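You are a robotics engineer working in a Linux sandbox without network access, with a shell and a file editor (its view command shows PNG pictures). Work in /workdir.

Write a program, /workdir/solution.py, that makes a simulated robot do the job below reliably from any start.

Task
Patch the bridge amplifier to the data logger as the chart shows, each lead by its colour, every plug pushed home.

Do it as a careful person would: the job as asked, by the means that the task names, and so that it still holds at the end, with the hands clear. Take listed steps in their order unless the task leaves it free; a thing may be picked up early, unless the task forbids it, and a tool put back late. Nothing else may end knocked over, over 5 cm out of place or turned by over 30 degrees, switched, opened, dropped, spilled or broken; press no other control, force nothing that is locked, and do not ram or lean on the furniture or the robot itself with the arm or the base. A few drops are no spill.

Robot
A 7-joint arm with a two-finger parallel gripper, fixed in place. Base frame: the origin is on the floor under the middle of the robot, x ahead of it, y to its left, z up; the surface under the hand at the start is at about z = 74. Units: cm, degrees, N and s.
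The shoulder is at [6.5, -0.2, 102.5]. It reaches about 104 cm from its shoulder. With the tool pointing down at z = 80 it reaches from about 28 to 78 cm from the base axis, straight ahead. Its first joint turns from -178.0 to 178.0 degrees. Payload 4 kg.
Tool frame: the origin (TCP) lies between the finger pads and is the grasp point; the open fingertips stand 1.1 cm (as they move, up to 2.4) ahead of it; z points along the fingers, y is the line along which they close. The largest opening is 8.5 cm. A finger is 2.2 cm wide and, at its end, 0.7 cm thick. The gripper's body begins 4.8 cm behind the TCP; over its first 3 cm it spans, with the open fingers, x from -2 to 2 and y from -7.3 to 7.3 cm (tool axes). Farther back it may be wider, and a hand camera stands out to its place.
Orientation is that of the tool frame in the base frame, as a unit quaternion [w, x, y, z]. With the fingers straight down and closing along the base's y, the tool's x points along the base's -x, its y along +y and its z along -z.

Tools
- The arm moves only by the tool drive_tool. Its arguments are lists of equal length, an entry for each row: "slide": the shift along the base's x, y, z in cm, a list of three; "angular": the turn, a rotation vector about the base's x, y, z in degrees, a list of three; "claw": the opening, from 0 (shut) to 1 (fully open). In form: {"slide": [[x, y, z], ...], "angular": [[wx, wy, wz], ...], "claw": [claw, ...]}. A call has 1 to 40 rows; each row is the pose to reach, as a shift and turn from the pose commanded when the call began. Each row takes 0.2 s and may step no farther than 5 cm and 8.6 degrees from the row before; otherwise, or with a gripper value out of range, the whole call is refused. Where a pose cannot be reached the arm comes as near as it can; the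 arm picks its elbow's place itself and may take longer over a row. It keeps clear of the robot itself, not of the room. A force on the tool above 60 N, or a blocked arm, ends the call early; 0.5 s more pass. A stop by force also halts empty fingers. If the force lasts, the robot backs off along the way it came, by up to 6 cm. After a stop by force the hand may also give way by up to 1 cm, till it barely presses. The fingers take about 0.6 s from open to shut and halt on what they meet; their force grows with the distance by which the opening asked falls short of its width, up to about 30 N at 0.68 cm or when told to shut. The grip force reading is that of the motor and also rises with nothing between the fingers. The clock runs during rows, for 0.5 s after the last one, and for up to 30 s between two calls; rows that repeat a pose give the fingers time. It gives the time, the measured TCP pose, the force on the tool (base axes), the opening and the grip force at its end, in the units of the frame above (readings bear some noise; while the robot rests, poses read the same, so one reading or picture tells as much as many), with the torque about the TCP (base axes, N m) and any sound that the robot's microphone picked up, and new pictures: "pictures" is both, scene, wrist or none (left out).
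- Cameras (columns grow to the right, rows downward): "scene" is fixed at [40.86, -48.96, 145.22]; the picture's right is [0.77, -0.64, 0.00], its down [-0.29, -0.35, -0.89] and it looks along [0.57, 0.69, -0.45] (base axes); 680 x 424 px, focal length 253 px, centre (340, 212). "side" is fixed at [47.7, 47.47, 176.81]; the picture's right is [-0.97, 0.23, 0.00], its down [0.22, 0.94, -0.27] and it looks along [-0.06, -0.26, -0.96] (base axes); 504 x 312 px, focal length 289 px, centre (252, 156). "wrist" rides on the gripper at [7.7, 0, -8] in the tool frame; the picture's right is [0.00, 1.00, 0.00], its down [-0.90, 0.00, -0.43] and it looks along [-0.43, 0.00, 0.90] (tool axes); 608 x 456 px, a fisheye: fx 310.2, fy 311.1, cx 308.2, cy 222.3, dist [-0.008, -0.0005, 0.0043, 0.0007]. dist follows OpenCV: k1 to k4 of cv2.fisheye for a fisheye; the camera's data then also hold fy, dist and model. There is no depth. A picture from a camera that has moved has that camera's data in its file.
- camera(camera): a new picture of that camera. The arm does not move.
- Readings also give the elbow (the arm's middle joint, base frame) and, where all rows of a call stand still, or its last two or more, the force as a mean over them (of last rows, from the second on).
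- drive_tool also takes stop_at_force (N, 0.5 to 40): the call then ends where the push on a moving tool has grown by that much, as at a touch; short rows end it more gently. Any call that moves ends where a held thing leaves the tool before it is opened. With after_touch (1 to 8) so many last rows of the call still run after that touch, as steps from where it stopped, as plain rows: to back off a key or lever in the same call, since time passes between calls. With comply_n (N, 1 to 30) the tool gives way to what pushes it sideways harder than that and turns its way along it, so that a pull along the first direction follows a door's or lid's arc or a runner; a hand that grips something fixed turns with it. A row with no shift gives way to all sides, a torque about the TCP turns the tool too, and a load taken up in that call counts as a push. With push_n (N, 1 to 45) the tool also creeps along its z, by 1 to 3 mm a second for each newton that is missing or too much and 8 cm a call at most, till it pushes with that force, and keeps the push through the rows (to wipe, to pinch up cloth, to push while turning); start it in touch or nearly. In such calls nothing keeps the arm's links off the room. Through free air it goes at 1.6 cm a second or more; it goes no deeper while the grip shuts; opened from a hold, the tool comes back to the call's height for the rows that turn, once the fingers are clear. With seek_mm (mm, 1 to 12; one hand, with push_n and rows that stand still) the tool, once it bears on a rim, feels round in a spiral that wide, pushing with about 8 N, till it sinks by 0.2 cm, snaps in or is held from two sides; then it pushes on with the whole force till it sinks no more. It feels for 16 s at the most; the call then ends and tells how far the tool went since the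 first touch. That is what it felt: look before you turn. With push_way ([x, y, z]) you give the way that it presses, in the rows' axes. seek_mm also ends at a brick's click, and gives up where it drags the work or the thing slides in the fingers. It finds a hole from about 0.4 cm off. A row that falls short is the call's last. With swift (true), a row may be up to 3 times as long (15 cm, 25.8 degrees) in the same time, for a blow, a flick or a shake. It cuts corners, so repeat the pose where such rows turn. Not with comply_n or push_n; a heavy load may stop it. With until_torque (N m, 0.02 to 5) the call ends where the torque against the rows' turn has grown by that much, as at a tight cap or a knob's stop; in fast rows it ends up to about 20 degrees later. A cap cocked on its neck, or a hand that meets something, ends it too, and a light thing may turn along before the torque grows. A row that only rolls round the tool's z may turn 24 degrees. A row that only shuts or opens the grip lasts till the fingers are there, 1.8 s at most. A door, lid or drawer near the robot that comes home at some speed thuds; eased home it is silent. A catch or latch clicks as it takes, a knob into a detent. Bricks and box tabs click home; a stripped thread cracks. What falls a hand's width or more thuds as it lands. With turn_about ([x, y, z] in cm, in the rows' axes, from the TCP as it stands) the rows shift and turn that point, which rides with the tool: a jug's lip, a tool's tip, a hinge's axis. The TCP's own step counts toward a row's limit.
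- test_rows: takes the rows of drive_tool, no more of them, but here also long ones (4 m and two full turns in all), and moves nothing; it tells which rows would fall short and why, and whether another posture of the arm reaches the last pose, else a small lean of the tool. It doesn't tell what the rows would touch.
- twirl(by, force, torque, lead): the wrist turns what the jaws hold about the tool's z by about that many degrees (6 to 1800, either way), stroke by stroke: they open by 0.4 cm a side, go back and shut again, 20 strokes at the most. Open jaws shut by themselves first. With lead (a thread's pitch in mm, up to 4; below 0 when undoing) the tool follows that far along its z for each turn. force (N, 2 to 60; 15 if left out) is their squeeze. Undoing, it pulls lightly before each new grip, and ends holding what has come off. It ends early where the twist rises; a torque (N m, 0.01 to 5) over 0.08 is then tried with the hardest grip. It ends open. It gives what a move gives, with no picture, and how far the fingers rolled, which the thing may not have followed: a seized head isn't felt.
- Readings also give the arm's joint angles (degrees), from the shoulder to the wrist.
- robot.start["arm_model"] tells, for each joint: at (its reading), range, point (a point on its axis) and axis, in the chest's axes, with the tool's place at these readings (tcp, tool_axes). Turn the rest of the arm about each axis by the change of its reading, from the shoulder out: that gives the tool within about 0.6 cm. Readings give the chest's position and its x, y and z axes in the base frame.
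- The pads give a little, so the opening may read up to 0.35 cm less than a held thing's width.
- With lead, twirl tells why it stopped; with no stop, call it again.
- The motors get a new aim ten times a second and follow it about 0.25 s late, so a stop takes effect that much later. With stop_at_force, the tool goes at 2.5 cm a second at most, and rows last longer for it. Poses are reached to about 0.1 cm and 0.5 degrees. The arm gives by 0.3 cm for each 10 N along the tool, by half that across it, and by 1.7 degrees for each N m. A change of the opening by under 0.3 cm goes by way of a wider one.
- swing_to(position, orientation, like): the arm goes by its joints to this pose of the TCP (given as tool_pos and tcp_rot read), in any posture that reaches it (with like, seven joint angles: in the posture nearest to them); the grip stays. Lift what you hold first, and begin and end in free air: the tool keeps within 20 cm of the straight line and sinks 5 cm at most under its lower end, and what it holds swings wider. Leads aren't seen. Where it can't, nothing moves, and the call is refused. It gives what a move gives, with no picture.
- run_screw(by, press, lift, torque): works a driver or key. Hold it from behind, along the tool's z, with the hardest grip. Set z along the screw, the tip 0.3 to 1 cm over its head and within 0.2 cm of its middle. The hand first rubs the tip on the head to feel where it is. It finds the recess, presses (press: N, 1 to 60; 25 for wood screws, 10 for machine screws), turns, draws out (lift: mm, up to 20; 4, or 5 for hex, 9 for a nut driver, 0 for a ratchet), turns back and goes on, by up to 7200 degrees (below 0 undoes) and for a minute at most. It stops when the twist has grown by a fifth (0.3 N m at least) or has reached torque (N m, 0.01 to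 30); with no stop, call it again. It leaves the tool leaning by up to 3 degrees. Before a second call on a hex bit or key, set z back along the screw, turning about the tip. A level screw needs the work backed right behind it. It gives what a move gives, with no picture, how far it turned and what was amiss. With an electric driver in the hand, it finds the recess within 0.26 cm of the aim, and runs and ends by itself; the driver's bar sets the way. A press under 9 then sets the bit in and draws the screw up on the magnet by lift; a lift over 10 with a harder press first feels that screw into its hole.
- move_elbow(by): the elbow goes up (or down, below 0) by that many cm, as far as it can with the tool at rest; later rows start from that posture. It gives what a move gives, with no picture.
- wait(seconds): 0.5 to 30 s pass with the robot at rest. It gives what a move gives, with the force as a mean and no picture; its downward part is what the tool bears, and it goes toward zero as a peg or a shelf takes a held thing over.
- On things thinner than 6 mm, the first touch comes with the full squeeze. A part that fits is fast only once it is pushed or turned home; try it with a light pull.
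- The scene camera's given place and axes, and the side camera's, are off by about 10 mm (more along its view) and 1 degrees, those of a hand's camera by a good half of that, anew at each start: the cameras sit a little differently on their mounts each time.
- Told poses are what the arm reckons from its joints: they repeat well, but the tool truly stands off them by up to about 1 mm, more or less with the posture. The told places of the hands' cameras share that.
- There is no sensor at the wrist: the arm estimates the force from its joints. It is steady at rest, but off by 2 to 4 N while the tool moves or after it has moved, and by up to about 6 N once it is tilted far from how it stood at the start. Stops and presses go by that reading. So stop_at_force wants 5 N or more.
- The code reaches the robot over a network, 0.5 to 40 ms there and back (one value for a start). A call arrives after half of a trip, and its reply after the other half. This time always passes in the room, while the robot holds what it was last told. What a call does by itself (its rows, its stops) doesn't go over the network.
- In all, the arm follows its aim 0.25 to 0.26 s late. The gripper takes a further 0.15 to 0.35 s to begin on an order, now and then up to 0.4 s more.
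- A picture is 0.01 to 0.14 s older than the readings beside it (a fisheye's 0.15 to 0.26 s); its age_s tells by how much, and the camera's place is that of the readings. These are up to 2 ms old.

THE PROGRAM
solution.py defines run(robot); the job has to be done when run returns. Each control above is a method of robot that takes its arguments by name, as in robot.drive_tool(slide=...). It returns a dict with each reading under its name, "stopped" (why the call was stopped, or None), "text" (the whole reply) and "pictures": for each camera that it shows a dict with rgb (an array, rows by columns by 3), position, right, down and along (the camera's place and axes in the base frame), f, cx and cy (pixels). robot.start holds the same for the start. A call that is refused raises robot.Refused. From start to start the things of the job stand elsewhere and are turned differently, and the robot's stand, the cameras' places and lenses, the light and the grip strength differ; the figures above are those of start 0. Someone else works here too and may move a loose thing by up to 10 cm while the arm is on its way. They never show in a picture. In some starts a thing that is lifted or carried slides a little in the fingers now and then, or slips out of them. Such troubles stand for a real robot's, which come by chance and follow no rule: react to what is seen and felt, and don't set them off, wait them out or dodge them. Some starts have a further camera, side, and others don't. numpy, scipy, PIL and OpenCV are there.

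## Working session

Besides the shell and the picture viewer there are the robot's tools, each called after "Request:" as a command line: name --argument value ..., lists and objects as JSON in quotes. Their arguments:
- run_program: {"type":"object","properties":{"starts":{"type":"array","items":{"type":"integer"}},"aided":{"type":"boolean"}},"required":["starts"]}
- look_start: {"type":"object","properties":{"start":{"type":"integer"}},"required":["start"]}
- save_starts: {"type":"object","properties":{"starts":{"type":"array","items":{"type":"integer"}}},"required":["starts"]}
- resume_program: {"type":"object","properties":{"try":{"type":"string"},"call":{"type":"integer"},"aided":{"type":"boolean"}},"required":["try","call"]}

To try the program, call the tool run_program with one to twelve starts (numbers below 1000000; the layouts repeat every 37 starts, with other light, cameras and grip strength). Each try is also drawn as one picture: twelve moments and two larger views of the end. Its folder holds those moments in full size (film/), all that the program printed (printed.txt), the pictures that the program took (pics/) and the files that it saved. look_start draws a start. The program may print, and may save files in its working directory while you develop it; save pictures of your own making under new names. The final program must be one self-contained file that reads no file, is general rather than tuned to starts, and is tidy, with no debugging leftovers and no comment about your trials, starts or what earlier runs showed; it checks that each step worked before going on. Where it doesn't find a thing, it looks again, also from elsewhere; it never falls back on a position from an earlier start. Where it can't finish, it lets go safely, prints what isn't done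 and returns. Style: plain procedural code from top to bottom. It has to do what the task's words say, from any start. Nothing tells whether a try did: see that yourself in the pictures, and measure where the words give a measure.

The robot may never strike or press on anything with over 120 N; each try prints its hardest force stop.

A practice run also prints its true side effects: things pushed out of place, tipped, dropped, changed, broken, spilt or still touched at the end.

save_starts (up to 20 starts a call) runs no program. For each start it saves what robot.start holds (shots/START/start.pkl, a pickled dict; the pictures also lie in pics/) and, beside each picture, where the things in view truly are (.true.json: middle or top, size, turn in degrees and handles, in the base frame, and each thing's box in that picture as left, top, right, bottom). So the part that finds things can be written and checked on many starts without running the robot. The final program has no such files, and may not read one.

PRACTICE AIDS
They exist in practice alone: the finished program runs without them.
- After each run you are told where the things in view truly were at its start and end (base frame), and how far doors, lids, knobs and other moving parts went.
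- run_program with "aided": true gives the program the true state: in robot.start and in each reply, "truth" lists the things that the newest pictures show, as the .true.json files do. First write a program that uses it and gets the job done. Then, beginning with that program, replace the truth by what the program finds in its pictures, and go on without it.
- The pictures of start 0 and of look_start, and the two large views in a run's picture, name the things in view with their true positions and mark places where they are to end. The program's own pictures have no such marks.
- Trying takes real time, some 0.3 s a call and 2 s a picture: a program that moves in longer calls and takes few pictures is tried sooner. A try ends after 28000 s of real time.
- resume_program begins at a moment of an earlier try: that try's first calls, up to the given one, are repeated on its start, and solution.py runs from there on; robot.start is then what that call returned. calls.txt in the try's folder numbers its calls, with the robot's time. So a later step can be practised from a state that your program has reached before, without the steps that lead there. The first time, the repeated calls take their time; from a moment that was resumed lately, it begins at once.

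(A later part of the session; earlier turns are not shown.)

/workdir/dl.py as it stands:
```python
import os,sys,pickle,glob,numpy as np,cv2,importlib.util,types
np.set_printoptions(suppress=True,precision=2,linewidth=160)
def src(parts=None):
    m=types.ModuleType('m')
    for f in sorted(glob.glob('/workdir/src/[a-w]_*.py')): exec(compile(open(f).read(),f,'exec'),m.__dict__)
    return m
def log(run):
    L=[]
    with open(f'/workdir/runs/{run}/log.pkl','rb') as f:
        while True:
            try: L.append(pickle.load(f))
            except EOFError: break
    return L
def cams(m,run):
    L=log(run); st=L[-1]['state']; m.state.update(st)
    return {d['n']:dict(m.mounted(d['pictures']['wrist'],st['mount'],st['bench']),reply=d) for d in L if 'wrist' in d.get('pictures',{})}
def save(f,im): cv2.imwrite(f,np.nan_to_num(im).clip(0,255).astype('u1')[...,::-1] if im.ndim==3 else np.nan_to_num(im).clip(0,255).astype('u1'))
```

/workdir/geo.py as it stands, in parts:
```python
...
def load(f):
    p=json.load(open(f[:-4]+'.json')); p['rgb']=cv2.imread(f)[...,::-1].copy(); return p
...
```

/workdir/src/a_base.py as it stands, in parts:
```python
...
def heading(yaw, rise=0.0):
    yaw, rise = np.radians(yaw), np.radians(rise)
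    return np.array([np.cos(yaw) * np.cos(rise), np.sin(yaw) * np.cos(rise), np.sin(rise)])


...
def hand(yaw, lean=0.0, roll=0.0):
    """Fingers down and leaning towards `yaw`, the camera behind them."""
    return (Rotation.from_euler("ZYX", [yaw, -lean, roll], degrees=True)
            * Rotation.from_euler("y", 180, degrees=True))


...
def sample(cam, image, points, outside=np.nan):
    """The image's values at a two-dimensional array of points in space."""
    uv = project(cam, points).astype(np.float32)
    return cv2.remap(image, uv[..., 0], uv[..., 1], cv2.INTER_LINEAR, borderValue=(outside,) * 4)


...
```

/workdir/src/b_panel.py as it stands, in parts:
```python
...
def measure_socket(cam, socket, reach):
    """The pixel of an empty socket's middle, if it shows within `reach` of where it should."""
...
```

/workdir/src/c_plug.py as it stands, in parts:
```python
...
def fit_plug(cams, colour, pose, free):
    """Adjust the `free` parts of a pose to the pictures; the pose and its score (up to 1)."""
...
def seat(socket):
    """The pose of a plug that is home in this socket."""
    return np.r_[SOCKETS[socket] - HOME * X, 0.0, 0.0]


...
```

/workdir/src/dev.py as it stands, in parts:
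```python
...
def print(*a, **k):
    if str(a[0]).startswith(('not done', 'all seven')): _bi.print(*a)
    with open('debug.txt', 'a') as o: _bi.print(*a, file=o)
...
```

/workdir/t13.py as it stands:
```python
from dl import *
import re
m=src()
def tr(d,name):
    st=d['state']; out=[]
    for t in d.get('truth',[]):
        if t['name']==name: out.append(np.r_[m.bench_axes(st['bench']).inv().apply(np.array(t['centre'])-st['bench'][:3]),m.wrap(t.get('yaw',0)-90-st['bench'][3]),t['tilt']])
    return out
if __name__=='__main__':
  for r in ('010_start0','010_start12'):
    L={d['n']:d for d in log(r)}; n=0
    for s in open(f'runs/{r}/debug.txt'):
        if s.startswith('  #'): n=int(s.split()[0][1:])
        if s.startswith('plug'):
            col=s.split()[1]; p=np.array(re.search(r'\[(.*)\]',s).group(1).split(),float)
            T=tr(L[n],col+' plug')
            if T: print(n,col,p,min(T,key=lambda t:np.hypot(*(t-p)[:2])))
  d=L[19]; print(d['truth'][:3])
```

View /workdir/v/a.png

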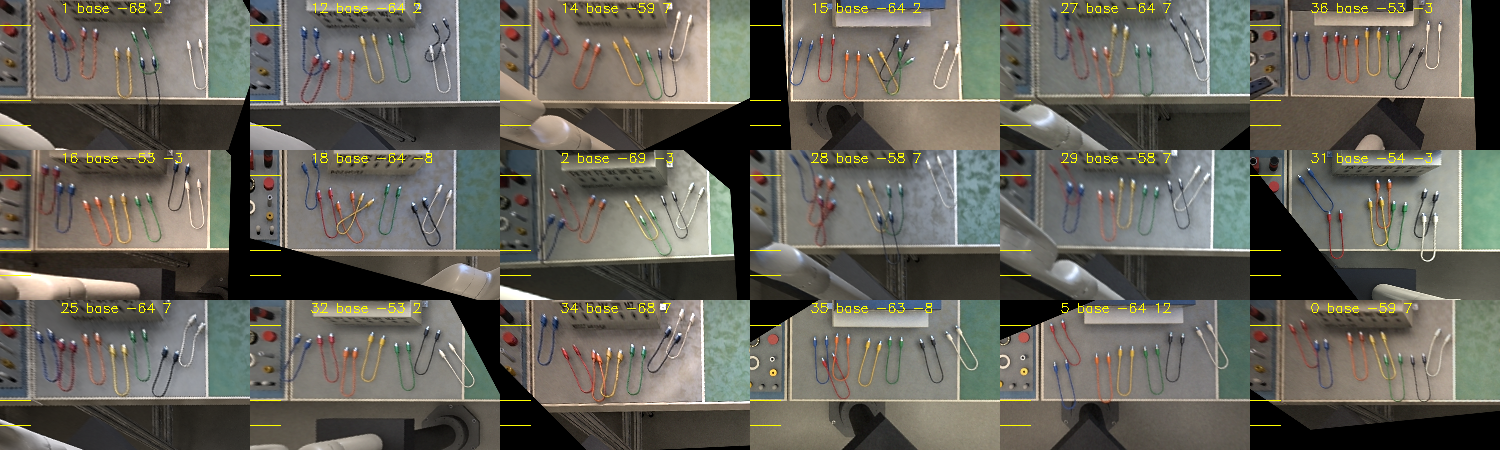

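```bash
cd /workdir && python ev.py 011_start28 520 900 | cut -c1-130 | head -14; cat > t32.py <<'EOF'
from dl import *
m=src()
C=cams(m,'011_start28')
ks=[n for n,c in C.items() if c['reply']['grip_width']>8 and n>20]; print(ks)
for g in (ks[:4],):
    L=[C[k] for k in g]
    for s,c in L[0]['reply']['state']['filled'].items():
        F=[m.fit_plug([cam],c,m.seat(s),[0]) for cam in L]
        p,sc=m.fit_plug(L,c,m.seat(s),[0])
        print(s,c,sum(m.measure_socket(cam,s,.3) is not None for cam in L),[(round(float(sc),2),round(float(p[0]-m.seat(s)[0]),2)) for p,sc in F],round(sc,2),round(p[0]-m.seat(s)[0],2))
save('v/a.png',np.hstack([C[k]['rgb'][40:330,60:550][::-1,::-1]*1.4 for k in ks[:3]]))
EOF
python t32.py
```

```text
== 011_start28
#522 job white A4 (-16,-19,2) (-15,-22,16) g-1.6/-12:0.25 H0.81/1.4
#538 job red A0 (-0,-9,-4) (-20,-9,-139)
#543 job white A4 (-15,-19,-2) (-16,-23,3) g-1.6/-12:0.25 h H0.56/1.4
#561 job red A0 (-2,-9,z3.4,-4) (4,43,133) g-4.8/12:3.47 H0.11/0.21 LEFT#570
#574 job white A4 (-17,-19,-2) (-15,-21,14) g-2.8/12:0.35 H0.78/1.36
#590 job red A0 (-2,-10,z3.4,-3) (4,43,144)
#595 job white A4 (-17,-18,-2) (-15,-21,10) g1.5/12:0.25 H0.58/1.4
#611 job red A0 (-2,-9,z3.3,-2) (4,43,137) g-4.8/0:4.28 H1.0/0.28 POP#620
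#628 inspect amplifier 5 orange
#630 job orange A5 (-16,-4,150) g4.2/12:1.36 H0.5/1.47
#646 job orange A5 (-15,-5,-16) g2.8/0:0.76
#658 job orange A5 (-15,-6,-2) g2.8/12:1.07 h h m2.00 m2.00 m2.00 m2.00 m2.00 m2.00 m2.00
#697 job orange A5 (-13,-8,z1.5,-22) g4.2/12:1.27 H0.39/0.32 POP#707 POP#708
[625, 626, 627, 628, 712, 713, 714, 715, 751, 752, 753, 754, 766, 767, 768, 769, 809, 810, 811, 812, 845]
('amplifier', 1) green 0 [(0.89, -0.19), (0.9, -0.09), (0.42, -0.07), (0.91, -0.08)] 0.77 -0.11
('logger', 0) green 0 [(0.87, -0.13), (0.91, -0.11), (0.94, -0.14), (0.94, -0.14)] 0.91 -0.13
('amplifier', 2) blue 0 [(0.91, -0.13), (0.93, -0.03), (0.95, -0.06), (0.92, -0.07)] 0.93 -0.07
('logger', 4) blue 0 [(0.87, -0.17), (0.91, -0.07), (0.92, -0.11), (0.91, -0.11)] 0.9 -0.12
('amplifier', 3) yellow 0 [(0.82, -0.26), (0.86, -0.09), (0.86, -0.09), (0.88, -0.11)] 0.85 -0.13
('logger', 1) yellow 0 [(0.76, -0.22), (0.73, -0.06), (0.82, -0.18), (0.79, -0.11)] 0.77 -0.15
('amplifier', 5) orange 2 [(0.0, 0.0), (0.0, 0.0), (0.0, -0.0), (0.0, -0.0)] 0.0 0.0
('logger', 3) orange 0 [(0.73, -0.2), (0.74, -0.12), (0.68, -0.16), (0.66, -0.13)] 0.7 -0.16
('amplifier', 6) black 0 [(0.67, -0.21), (0.73, -0.06), (0.45, -0.13), (0.26, 0.57)] 0.57 -0.11
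('logger', 5) black 0 [(-0.17, -0.28), (0.2, -0.51), (-0.05, -0.39), (0.04, -0.61)] 0.14 -0.47
```

View /workdir/v/a.png

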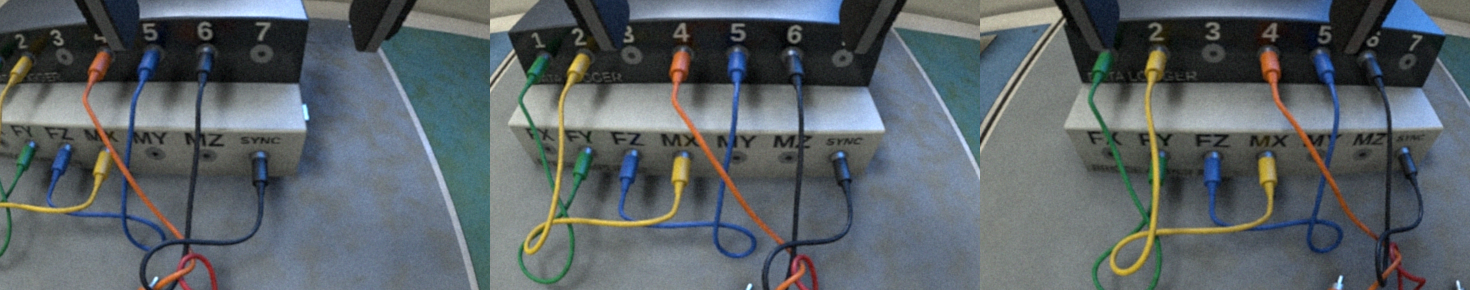

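```bash
cd /workdir && cat > t33.py <<'EOF'
from dl import *
m=src(); D=pickle.load(open('ih.pkl','rb'))
X,Y,Z=np.eye(3)
def rim(along,radius,angles): return np.array([[along,radius*np.sin(a),radius*np.cos(a)] for a in np.radians(angles)])
def fit(cam,place,angles,wf=1,wt=1.5):
    level=cv2.GaussianBlur(np.log(cam['rgb']+np.float32(12)),(0,0),0.8)
    down,right=(cv2.Sobel(level,-1,*o,scale=1/8) for o in ((0,1),(1,0)))
    G=np.array(np.meshgrid(np.arange(-1.6,1.81,.05),np.arange(-.2,.21,.1),[-8,-4,0,4,8])).reshape(3,-1).T
    turn=m.Rotation.from_euler('ZY',np.c_[0*G[:,0]+angles[0],G[:,2]],degrees=True).as_matrix()
    mid=place+1.9*m.hand(*angles).apply(Z)+G[:,:1]*m.heading(angles[0])+G[:,1:2]*m.heading(angles[0]+90)
    def slope(im,P): return m.sample(cam,im,mid[:,None]+P@turn.transpose(0,2,1),0.0).mean(1)
    arc=np.linspace(-55,55,9)
    tail=np.linspace([-2.05,.3,0],[-1.55,.37,0],5)
    S=[(.5*wf,slope(down,rim(1.75,.62,arc*.8))),(wf,slope(down,rim(1.15,.7,arc))),(1,slope(down,rim(-1.15,.7,arc))),(.7,slope(down,rim(-1.15,.7,np.r_[115:146:10,215:246:10]))),(1,slope(down,rim(-2.15,.27,arc*1.8))),
       (wt,(slope(right,tail)-slope(right,tail*[1,-1,1]))/4)]
    total=sum(w*(lambda g:g/(g+.06))(np.linalg.norm(g,axis=1)) for w,g in S)-0.01*np.abs(G[:,2])-0.1*np.abs(G[:,0]-.3)
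    i=total.argmax(); return G[i,0],G[i,2],G[i,1],total[i],total[i]-total[np.abs(G[:,0]-G[i,0])>.45].max()
if __name__=='__main__':
 for wf,wt in ((1,1.5),(.5,1.5),(.5,3)):
  R=[]
  for d in D:
    a,p,s,sc,mg=fit(d['cam'],d['place'],d['angles'],wf,wt)
    t=d['truth']; ta=np.nan
    if t is not None:
        v=t[:3]-d['place']-1.9*m.hand(*d['angles']).apply(Z); ta=v@m.heading(d['angles'][0])-v[2]*-.78
    R.append((a,p,s,sc,ta,mg))
    if abs(a-ta+.13)>.33 : print(' ',d['run'][4:],d['n'],d['colour'],'fit %.2f %.1f %.1f sc %.2f mg %.2f'%(a,p,s,sc,mg),'true %.2f'%(ta),' '.join(d['res'][:3]))
  R=np.array(R); k=np.array([d['colour']=='white' for d in D])
  print(wf,wt,'margins white',np.percentile(R[k,5],[5,25,50]),'others',np.percentile(R[~k,5],[5,25,50]),'err',np.nanpercentile(R[:,0]-R[:,4],[5,50,95]))
EOF
python t33.py
```

```text
  start1 387 red fit 1.50 -4.0 -0.1 sc 3.07 mg 0.31 true 2.11 0.81 0.89 0.89
  start12 408 white fit 1.80 0.0 0.0 sc 2.89 mg 0.09 true 0.13 
  start18 297 yellow fit 1.15 -4.0 -0.2 sc 3.39 mg 0.15 true 0.53 
  start28 496 red fit 1.40 4.0 -0.2 sc 2.47 mg 0.31 true -1.93 
1 1.5 margins white [0.13 0.46 0.7 ] others [0.29 0.71 0.89] err [-0.31 -0.09  0.1 ]
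  start0 412 white fit 0.40 0.0 -0.2 sc 2.31 mg 0.10 true 0.00 
  start1 369 red fit -0.75 -8.0 -0.1 sc 2.84 mg 0.08 true 0.57 
  start1 387 red fit 1.50 -4.0 -0.1 sc 2.74 mg 0.18 true 2.11 0.81 0.89 0.89
  start12 408 white fit 1.80 0.0 0.0 sc 2.41 mg 0.08 true 0.13 
  start18 297 yellow fit 1.15 -4.0 -0.2 sc 2.92 mg 0.21 true 0.53 
  start28 496 red fit 1.45 4.0 -0.2 sc 2.43 mg 0.42 true -1.93 
  start28 604 white fit 0.95 0.0 0.2 sc 2.02 mg 0.11 true 0.39 
0.5 1.5 margins white [0.12 0.38 0.57] others [0.29 0.65 0.76] err [-0.31 -0.08  0.12]
  start0 363 white fit 1.10 4.0 -0.2 sc 3.05 mg 0.14 true 0.45 
  start0 379 white fit 0.30 -8.0 -0.1 sc 2.89 mg 0.25 true -0.11 
  start0 412 white fit 0.40 0.0 -0.2 sc 3.29 mg 0.29 true 0.00 
  start0 473 white fit 0.40 -8.0 -0.2 sc 3.12 mg 0.19 true 0.12 
  start1 369 red fit -0.75 -8.0 -0.1 sc 3.70 mg 0.43 true 0.57 
  start1 387 red fit 1.50 -4.0 -0.1 sc 3.86 mg 0.24 true 2.11 0.81 0.89 0.89
  start12 408 white fit 0.35 -8.0 -0.1 sc 3.28 mg 0.10 true 0.13 
  start18 297 yellow fit 1.15 -4.0 -0.2 sc 3.64 mg 0.08 true 0.53 
  start25 363 white fit 0.85 8.0 0.2 sc 2.92 mg 0.10 true 0.02 
  start25 442 white fit 1.30 0.0 0.2 sc 2.75 mg 0.11 true 0.29 
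  start25 499 white fit 0.80 8.0 0.2 sc 2.95 mg 0.10 true -0.01 
  start25 642 white fit 0.75 8.0 0.2 sc 2.86 mg 0.01 true -0.14 
  start28 448 red fit 0.50 -4.0 0.0 sc 3.80 mg 0.81 true 0.27 
  start28 496 red fit 1.45 4.0 -0.2 sc 3.54 mg 0.90 true -1.93 
  start28 604 white fit 0.95 0.0 0.2 sc 2.88 mg 0.36 true 0.39 
0.5 3 margins white [0.1  0.34 0.58] others [0.45 0.73 0.93] err [-0.32 -0.08  0.23]
```

```bash
cd /workdir && cat > t34.py <<'EOF'
from dl import *
from t13 import tr
for r,a,b in (('011_start1',300,327),):
  for d in log(r):
    if a<=d['n']<=b and d.get('truth'):
        print(d['n'],[t[:4].round(1).tolist() for t in tr(d,'white plug')],[t[:3].round(1).tolist() for t in tr(d,'white lead')])
EOF
python t34.py | uniq -f1; ls runs/011_start1 runs/011_start1/film
```

```text
runs/011_start1:
calls.txt
debug.txt
film
film.png
log.pkl
pics
printed.txt
solution.py
state.pkl

runs/011_start1/film:
00_0s.png
01_58s.png
02_96s.png
03_157s.png
04_248s.png
05_347s.png
06_536s.png
07_696s.png
08_861s.png
09_1061s.png
10_1243s.png
11_1454s.pngTraceback (most recent call last):
  File "/workdir/t34.py", line 6, in <module>
    print(d['n'],[t[:4].round(1).tolist() for t in tr(d,'white plug')],[t[:3].round(1).tolist() for t in tr(d,'white lead')])
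                                                                                                         ~~^^^^^^^^^^^^^^^^
  File "/workdir/t13.py", line 7, in tr
    if t['name']==name: out.append(np.r_[m.bench_axes(st['bench']).inv().apply(np.array(t['centre'])-st['bench'][:3]),m.wrap(t.get('yaw',0)-90-st['bench'][3]),t['tilt']])
                                                                                                                                                               ~^^^^^^^^
KeyError: 'tilt'
```

```bash
cd /workdir && sed -i "s/t\['tilt'\]/t.get('tilt',90)/" t13.py && python t34.py | uniq -f1
```

```text
300 [[-9.9, -27.5, 0.7, 8.2], [-9.1, -32.0, 0.7, 9.2]] [[-19.3, -31.2, 0.3]]
302 [[-9.8, -27.5, 0.7, 8.2], [-9.1, -32.0, 0.7, 9.2]] [[-19.3, -31.2, 0.3]]
303 [[-9.8, -27.5, 2.2, 8.2], [-8.9, -32.8, 0.7, 9.2]] [[-19.1, -31.5, 0.7]]
304 [[-3.6, -4.7, 14.6, 0.2], [-17.5, -16.0, 0.7, -97.8]] [[-13.8, -4.4, 6.1]]
305 [[-3.6, -4.7, 3.4, 0.2], [-16.5, -18.1, 0.7, -72.8]] [[-16.3, -5.7, 1.3]]
306 [[-16.9, -27.6, 14.6, 0.2], [-16.8, -19.1, 0.7, 49.2]] [[-24.7, -26.5, 6.2]]
307 [[-16.8, -27.5, 3.2, 0.2], [-18.6, -20.8, 0.7, 48.2]] [[-25.9, -27.6, 0.8]]
308 [[-16.8, -27.5, 0.7, 0.2], [-18.7, -20.7, 0.7, 44.2]] [[-26.1, -27.6, 0.4]]
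309 [[-16.8, -27.5, 0.8, -4.8], [-18.7, -20.7, 0.7, 45.2]] [[-26.1, -27.6, 0.4]]
319 [[-16.8, -27.5, 0.8, -4.8], [-18.6, -20.8, 0.7, 44.2]] [[-26.1, -27.6, 0.4]]
320 [[-16.7, -27.6, 0.9, -7.8], [-18.6, -20.8, 2.3, 44.2]] [[-26.1, -27.4, 1.0]]
321 [[-23.5, -28.8, 1.3, -157.8], [-16.9, -20.9, 14.6, 0.2]] [[-25.3, -20.4, 8.4]]
322 [[-28.3, -20.7, -13.5, -128.8], [-16.8, -20.8, 3.1, 0.2]] [[-28.3, -21.0, -1.3]]
323 [[-29.2, -20.5, -13.8, -122.8], [-16.8, -20.8, 0.8, 0.2]] [[-28.6, -20.9, -1.8]]
324 [[-29.3, -20.3, -20.4, 116.2], [-16.9, -21.2, 0.7, 175.2]] [[-28.8, -21.0, -5.3]]
325 [[-33.0, -9.7, -73.2, -123.8], [-32.7, -23.2, -73.2, 134.2]] [[-40.0, -18.2, -73.2]]
326 [[-32.9, -9.6, -73.3, -124.8], [-31.2, -22.9, -73.3, 145.2]] [[-39.6, -18.1, -73.3]]
```

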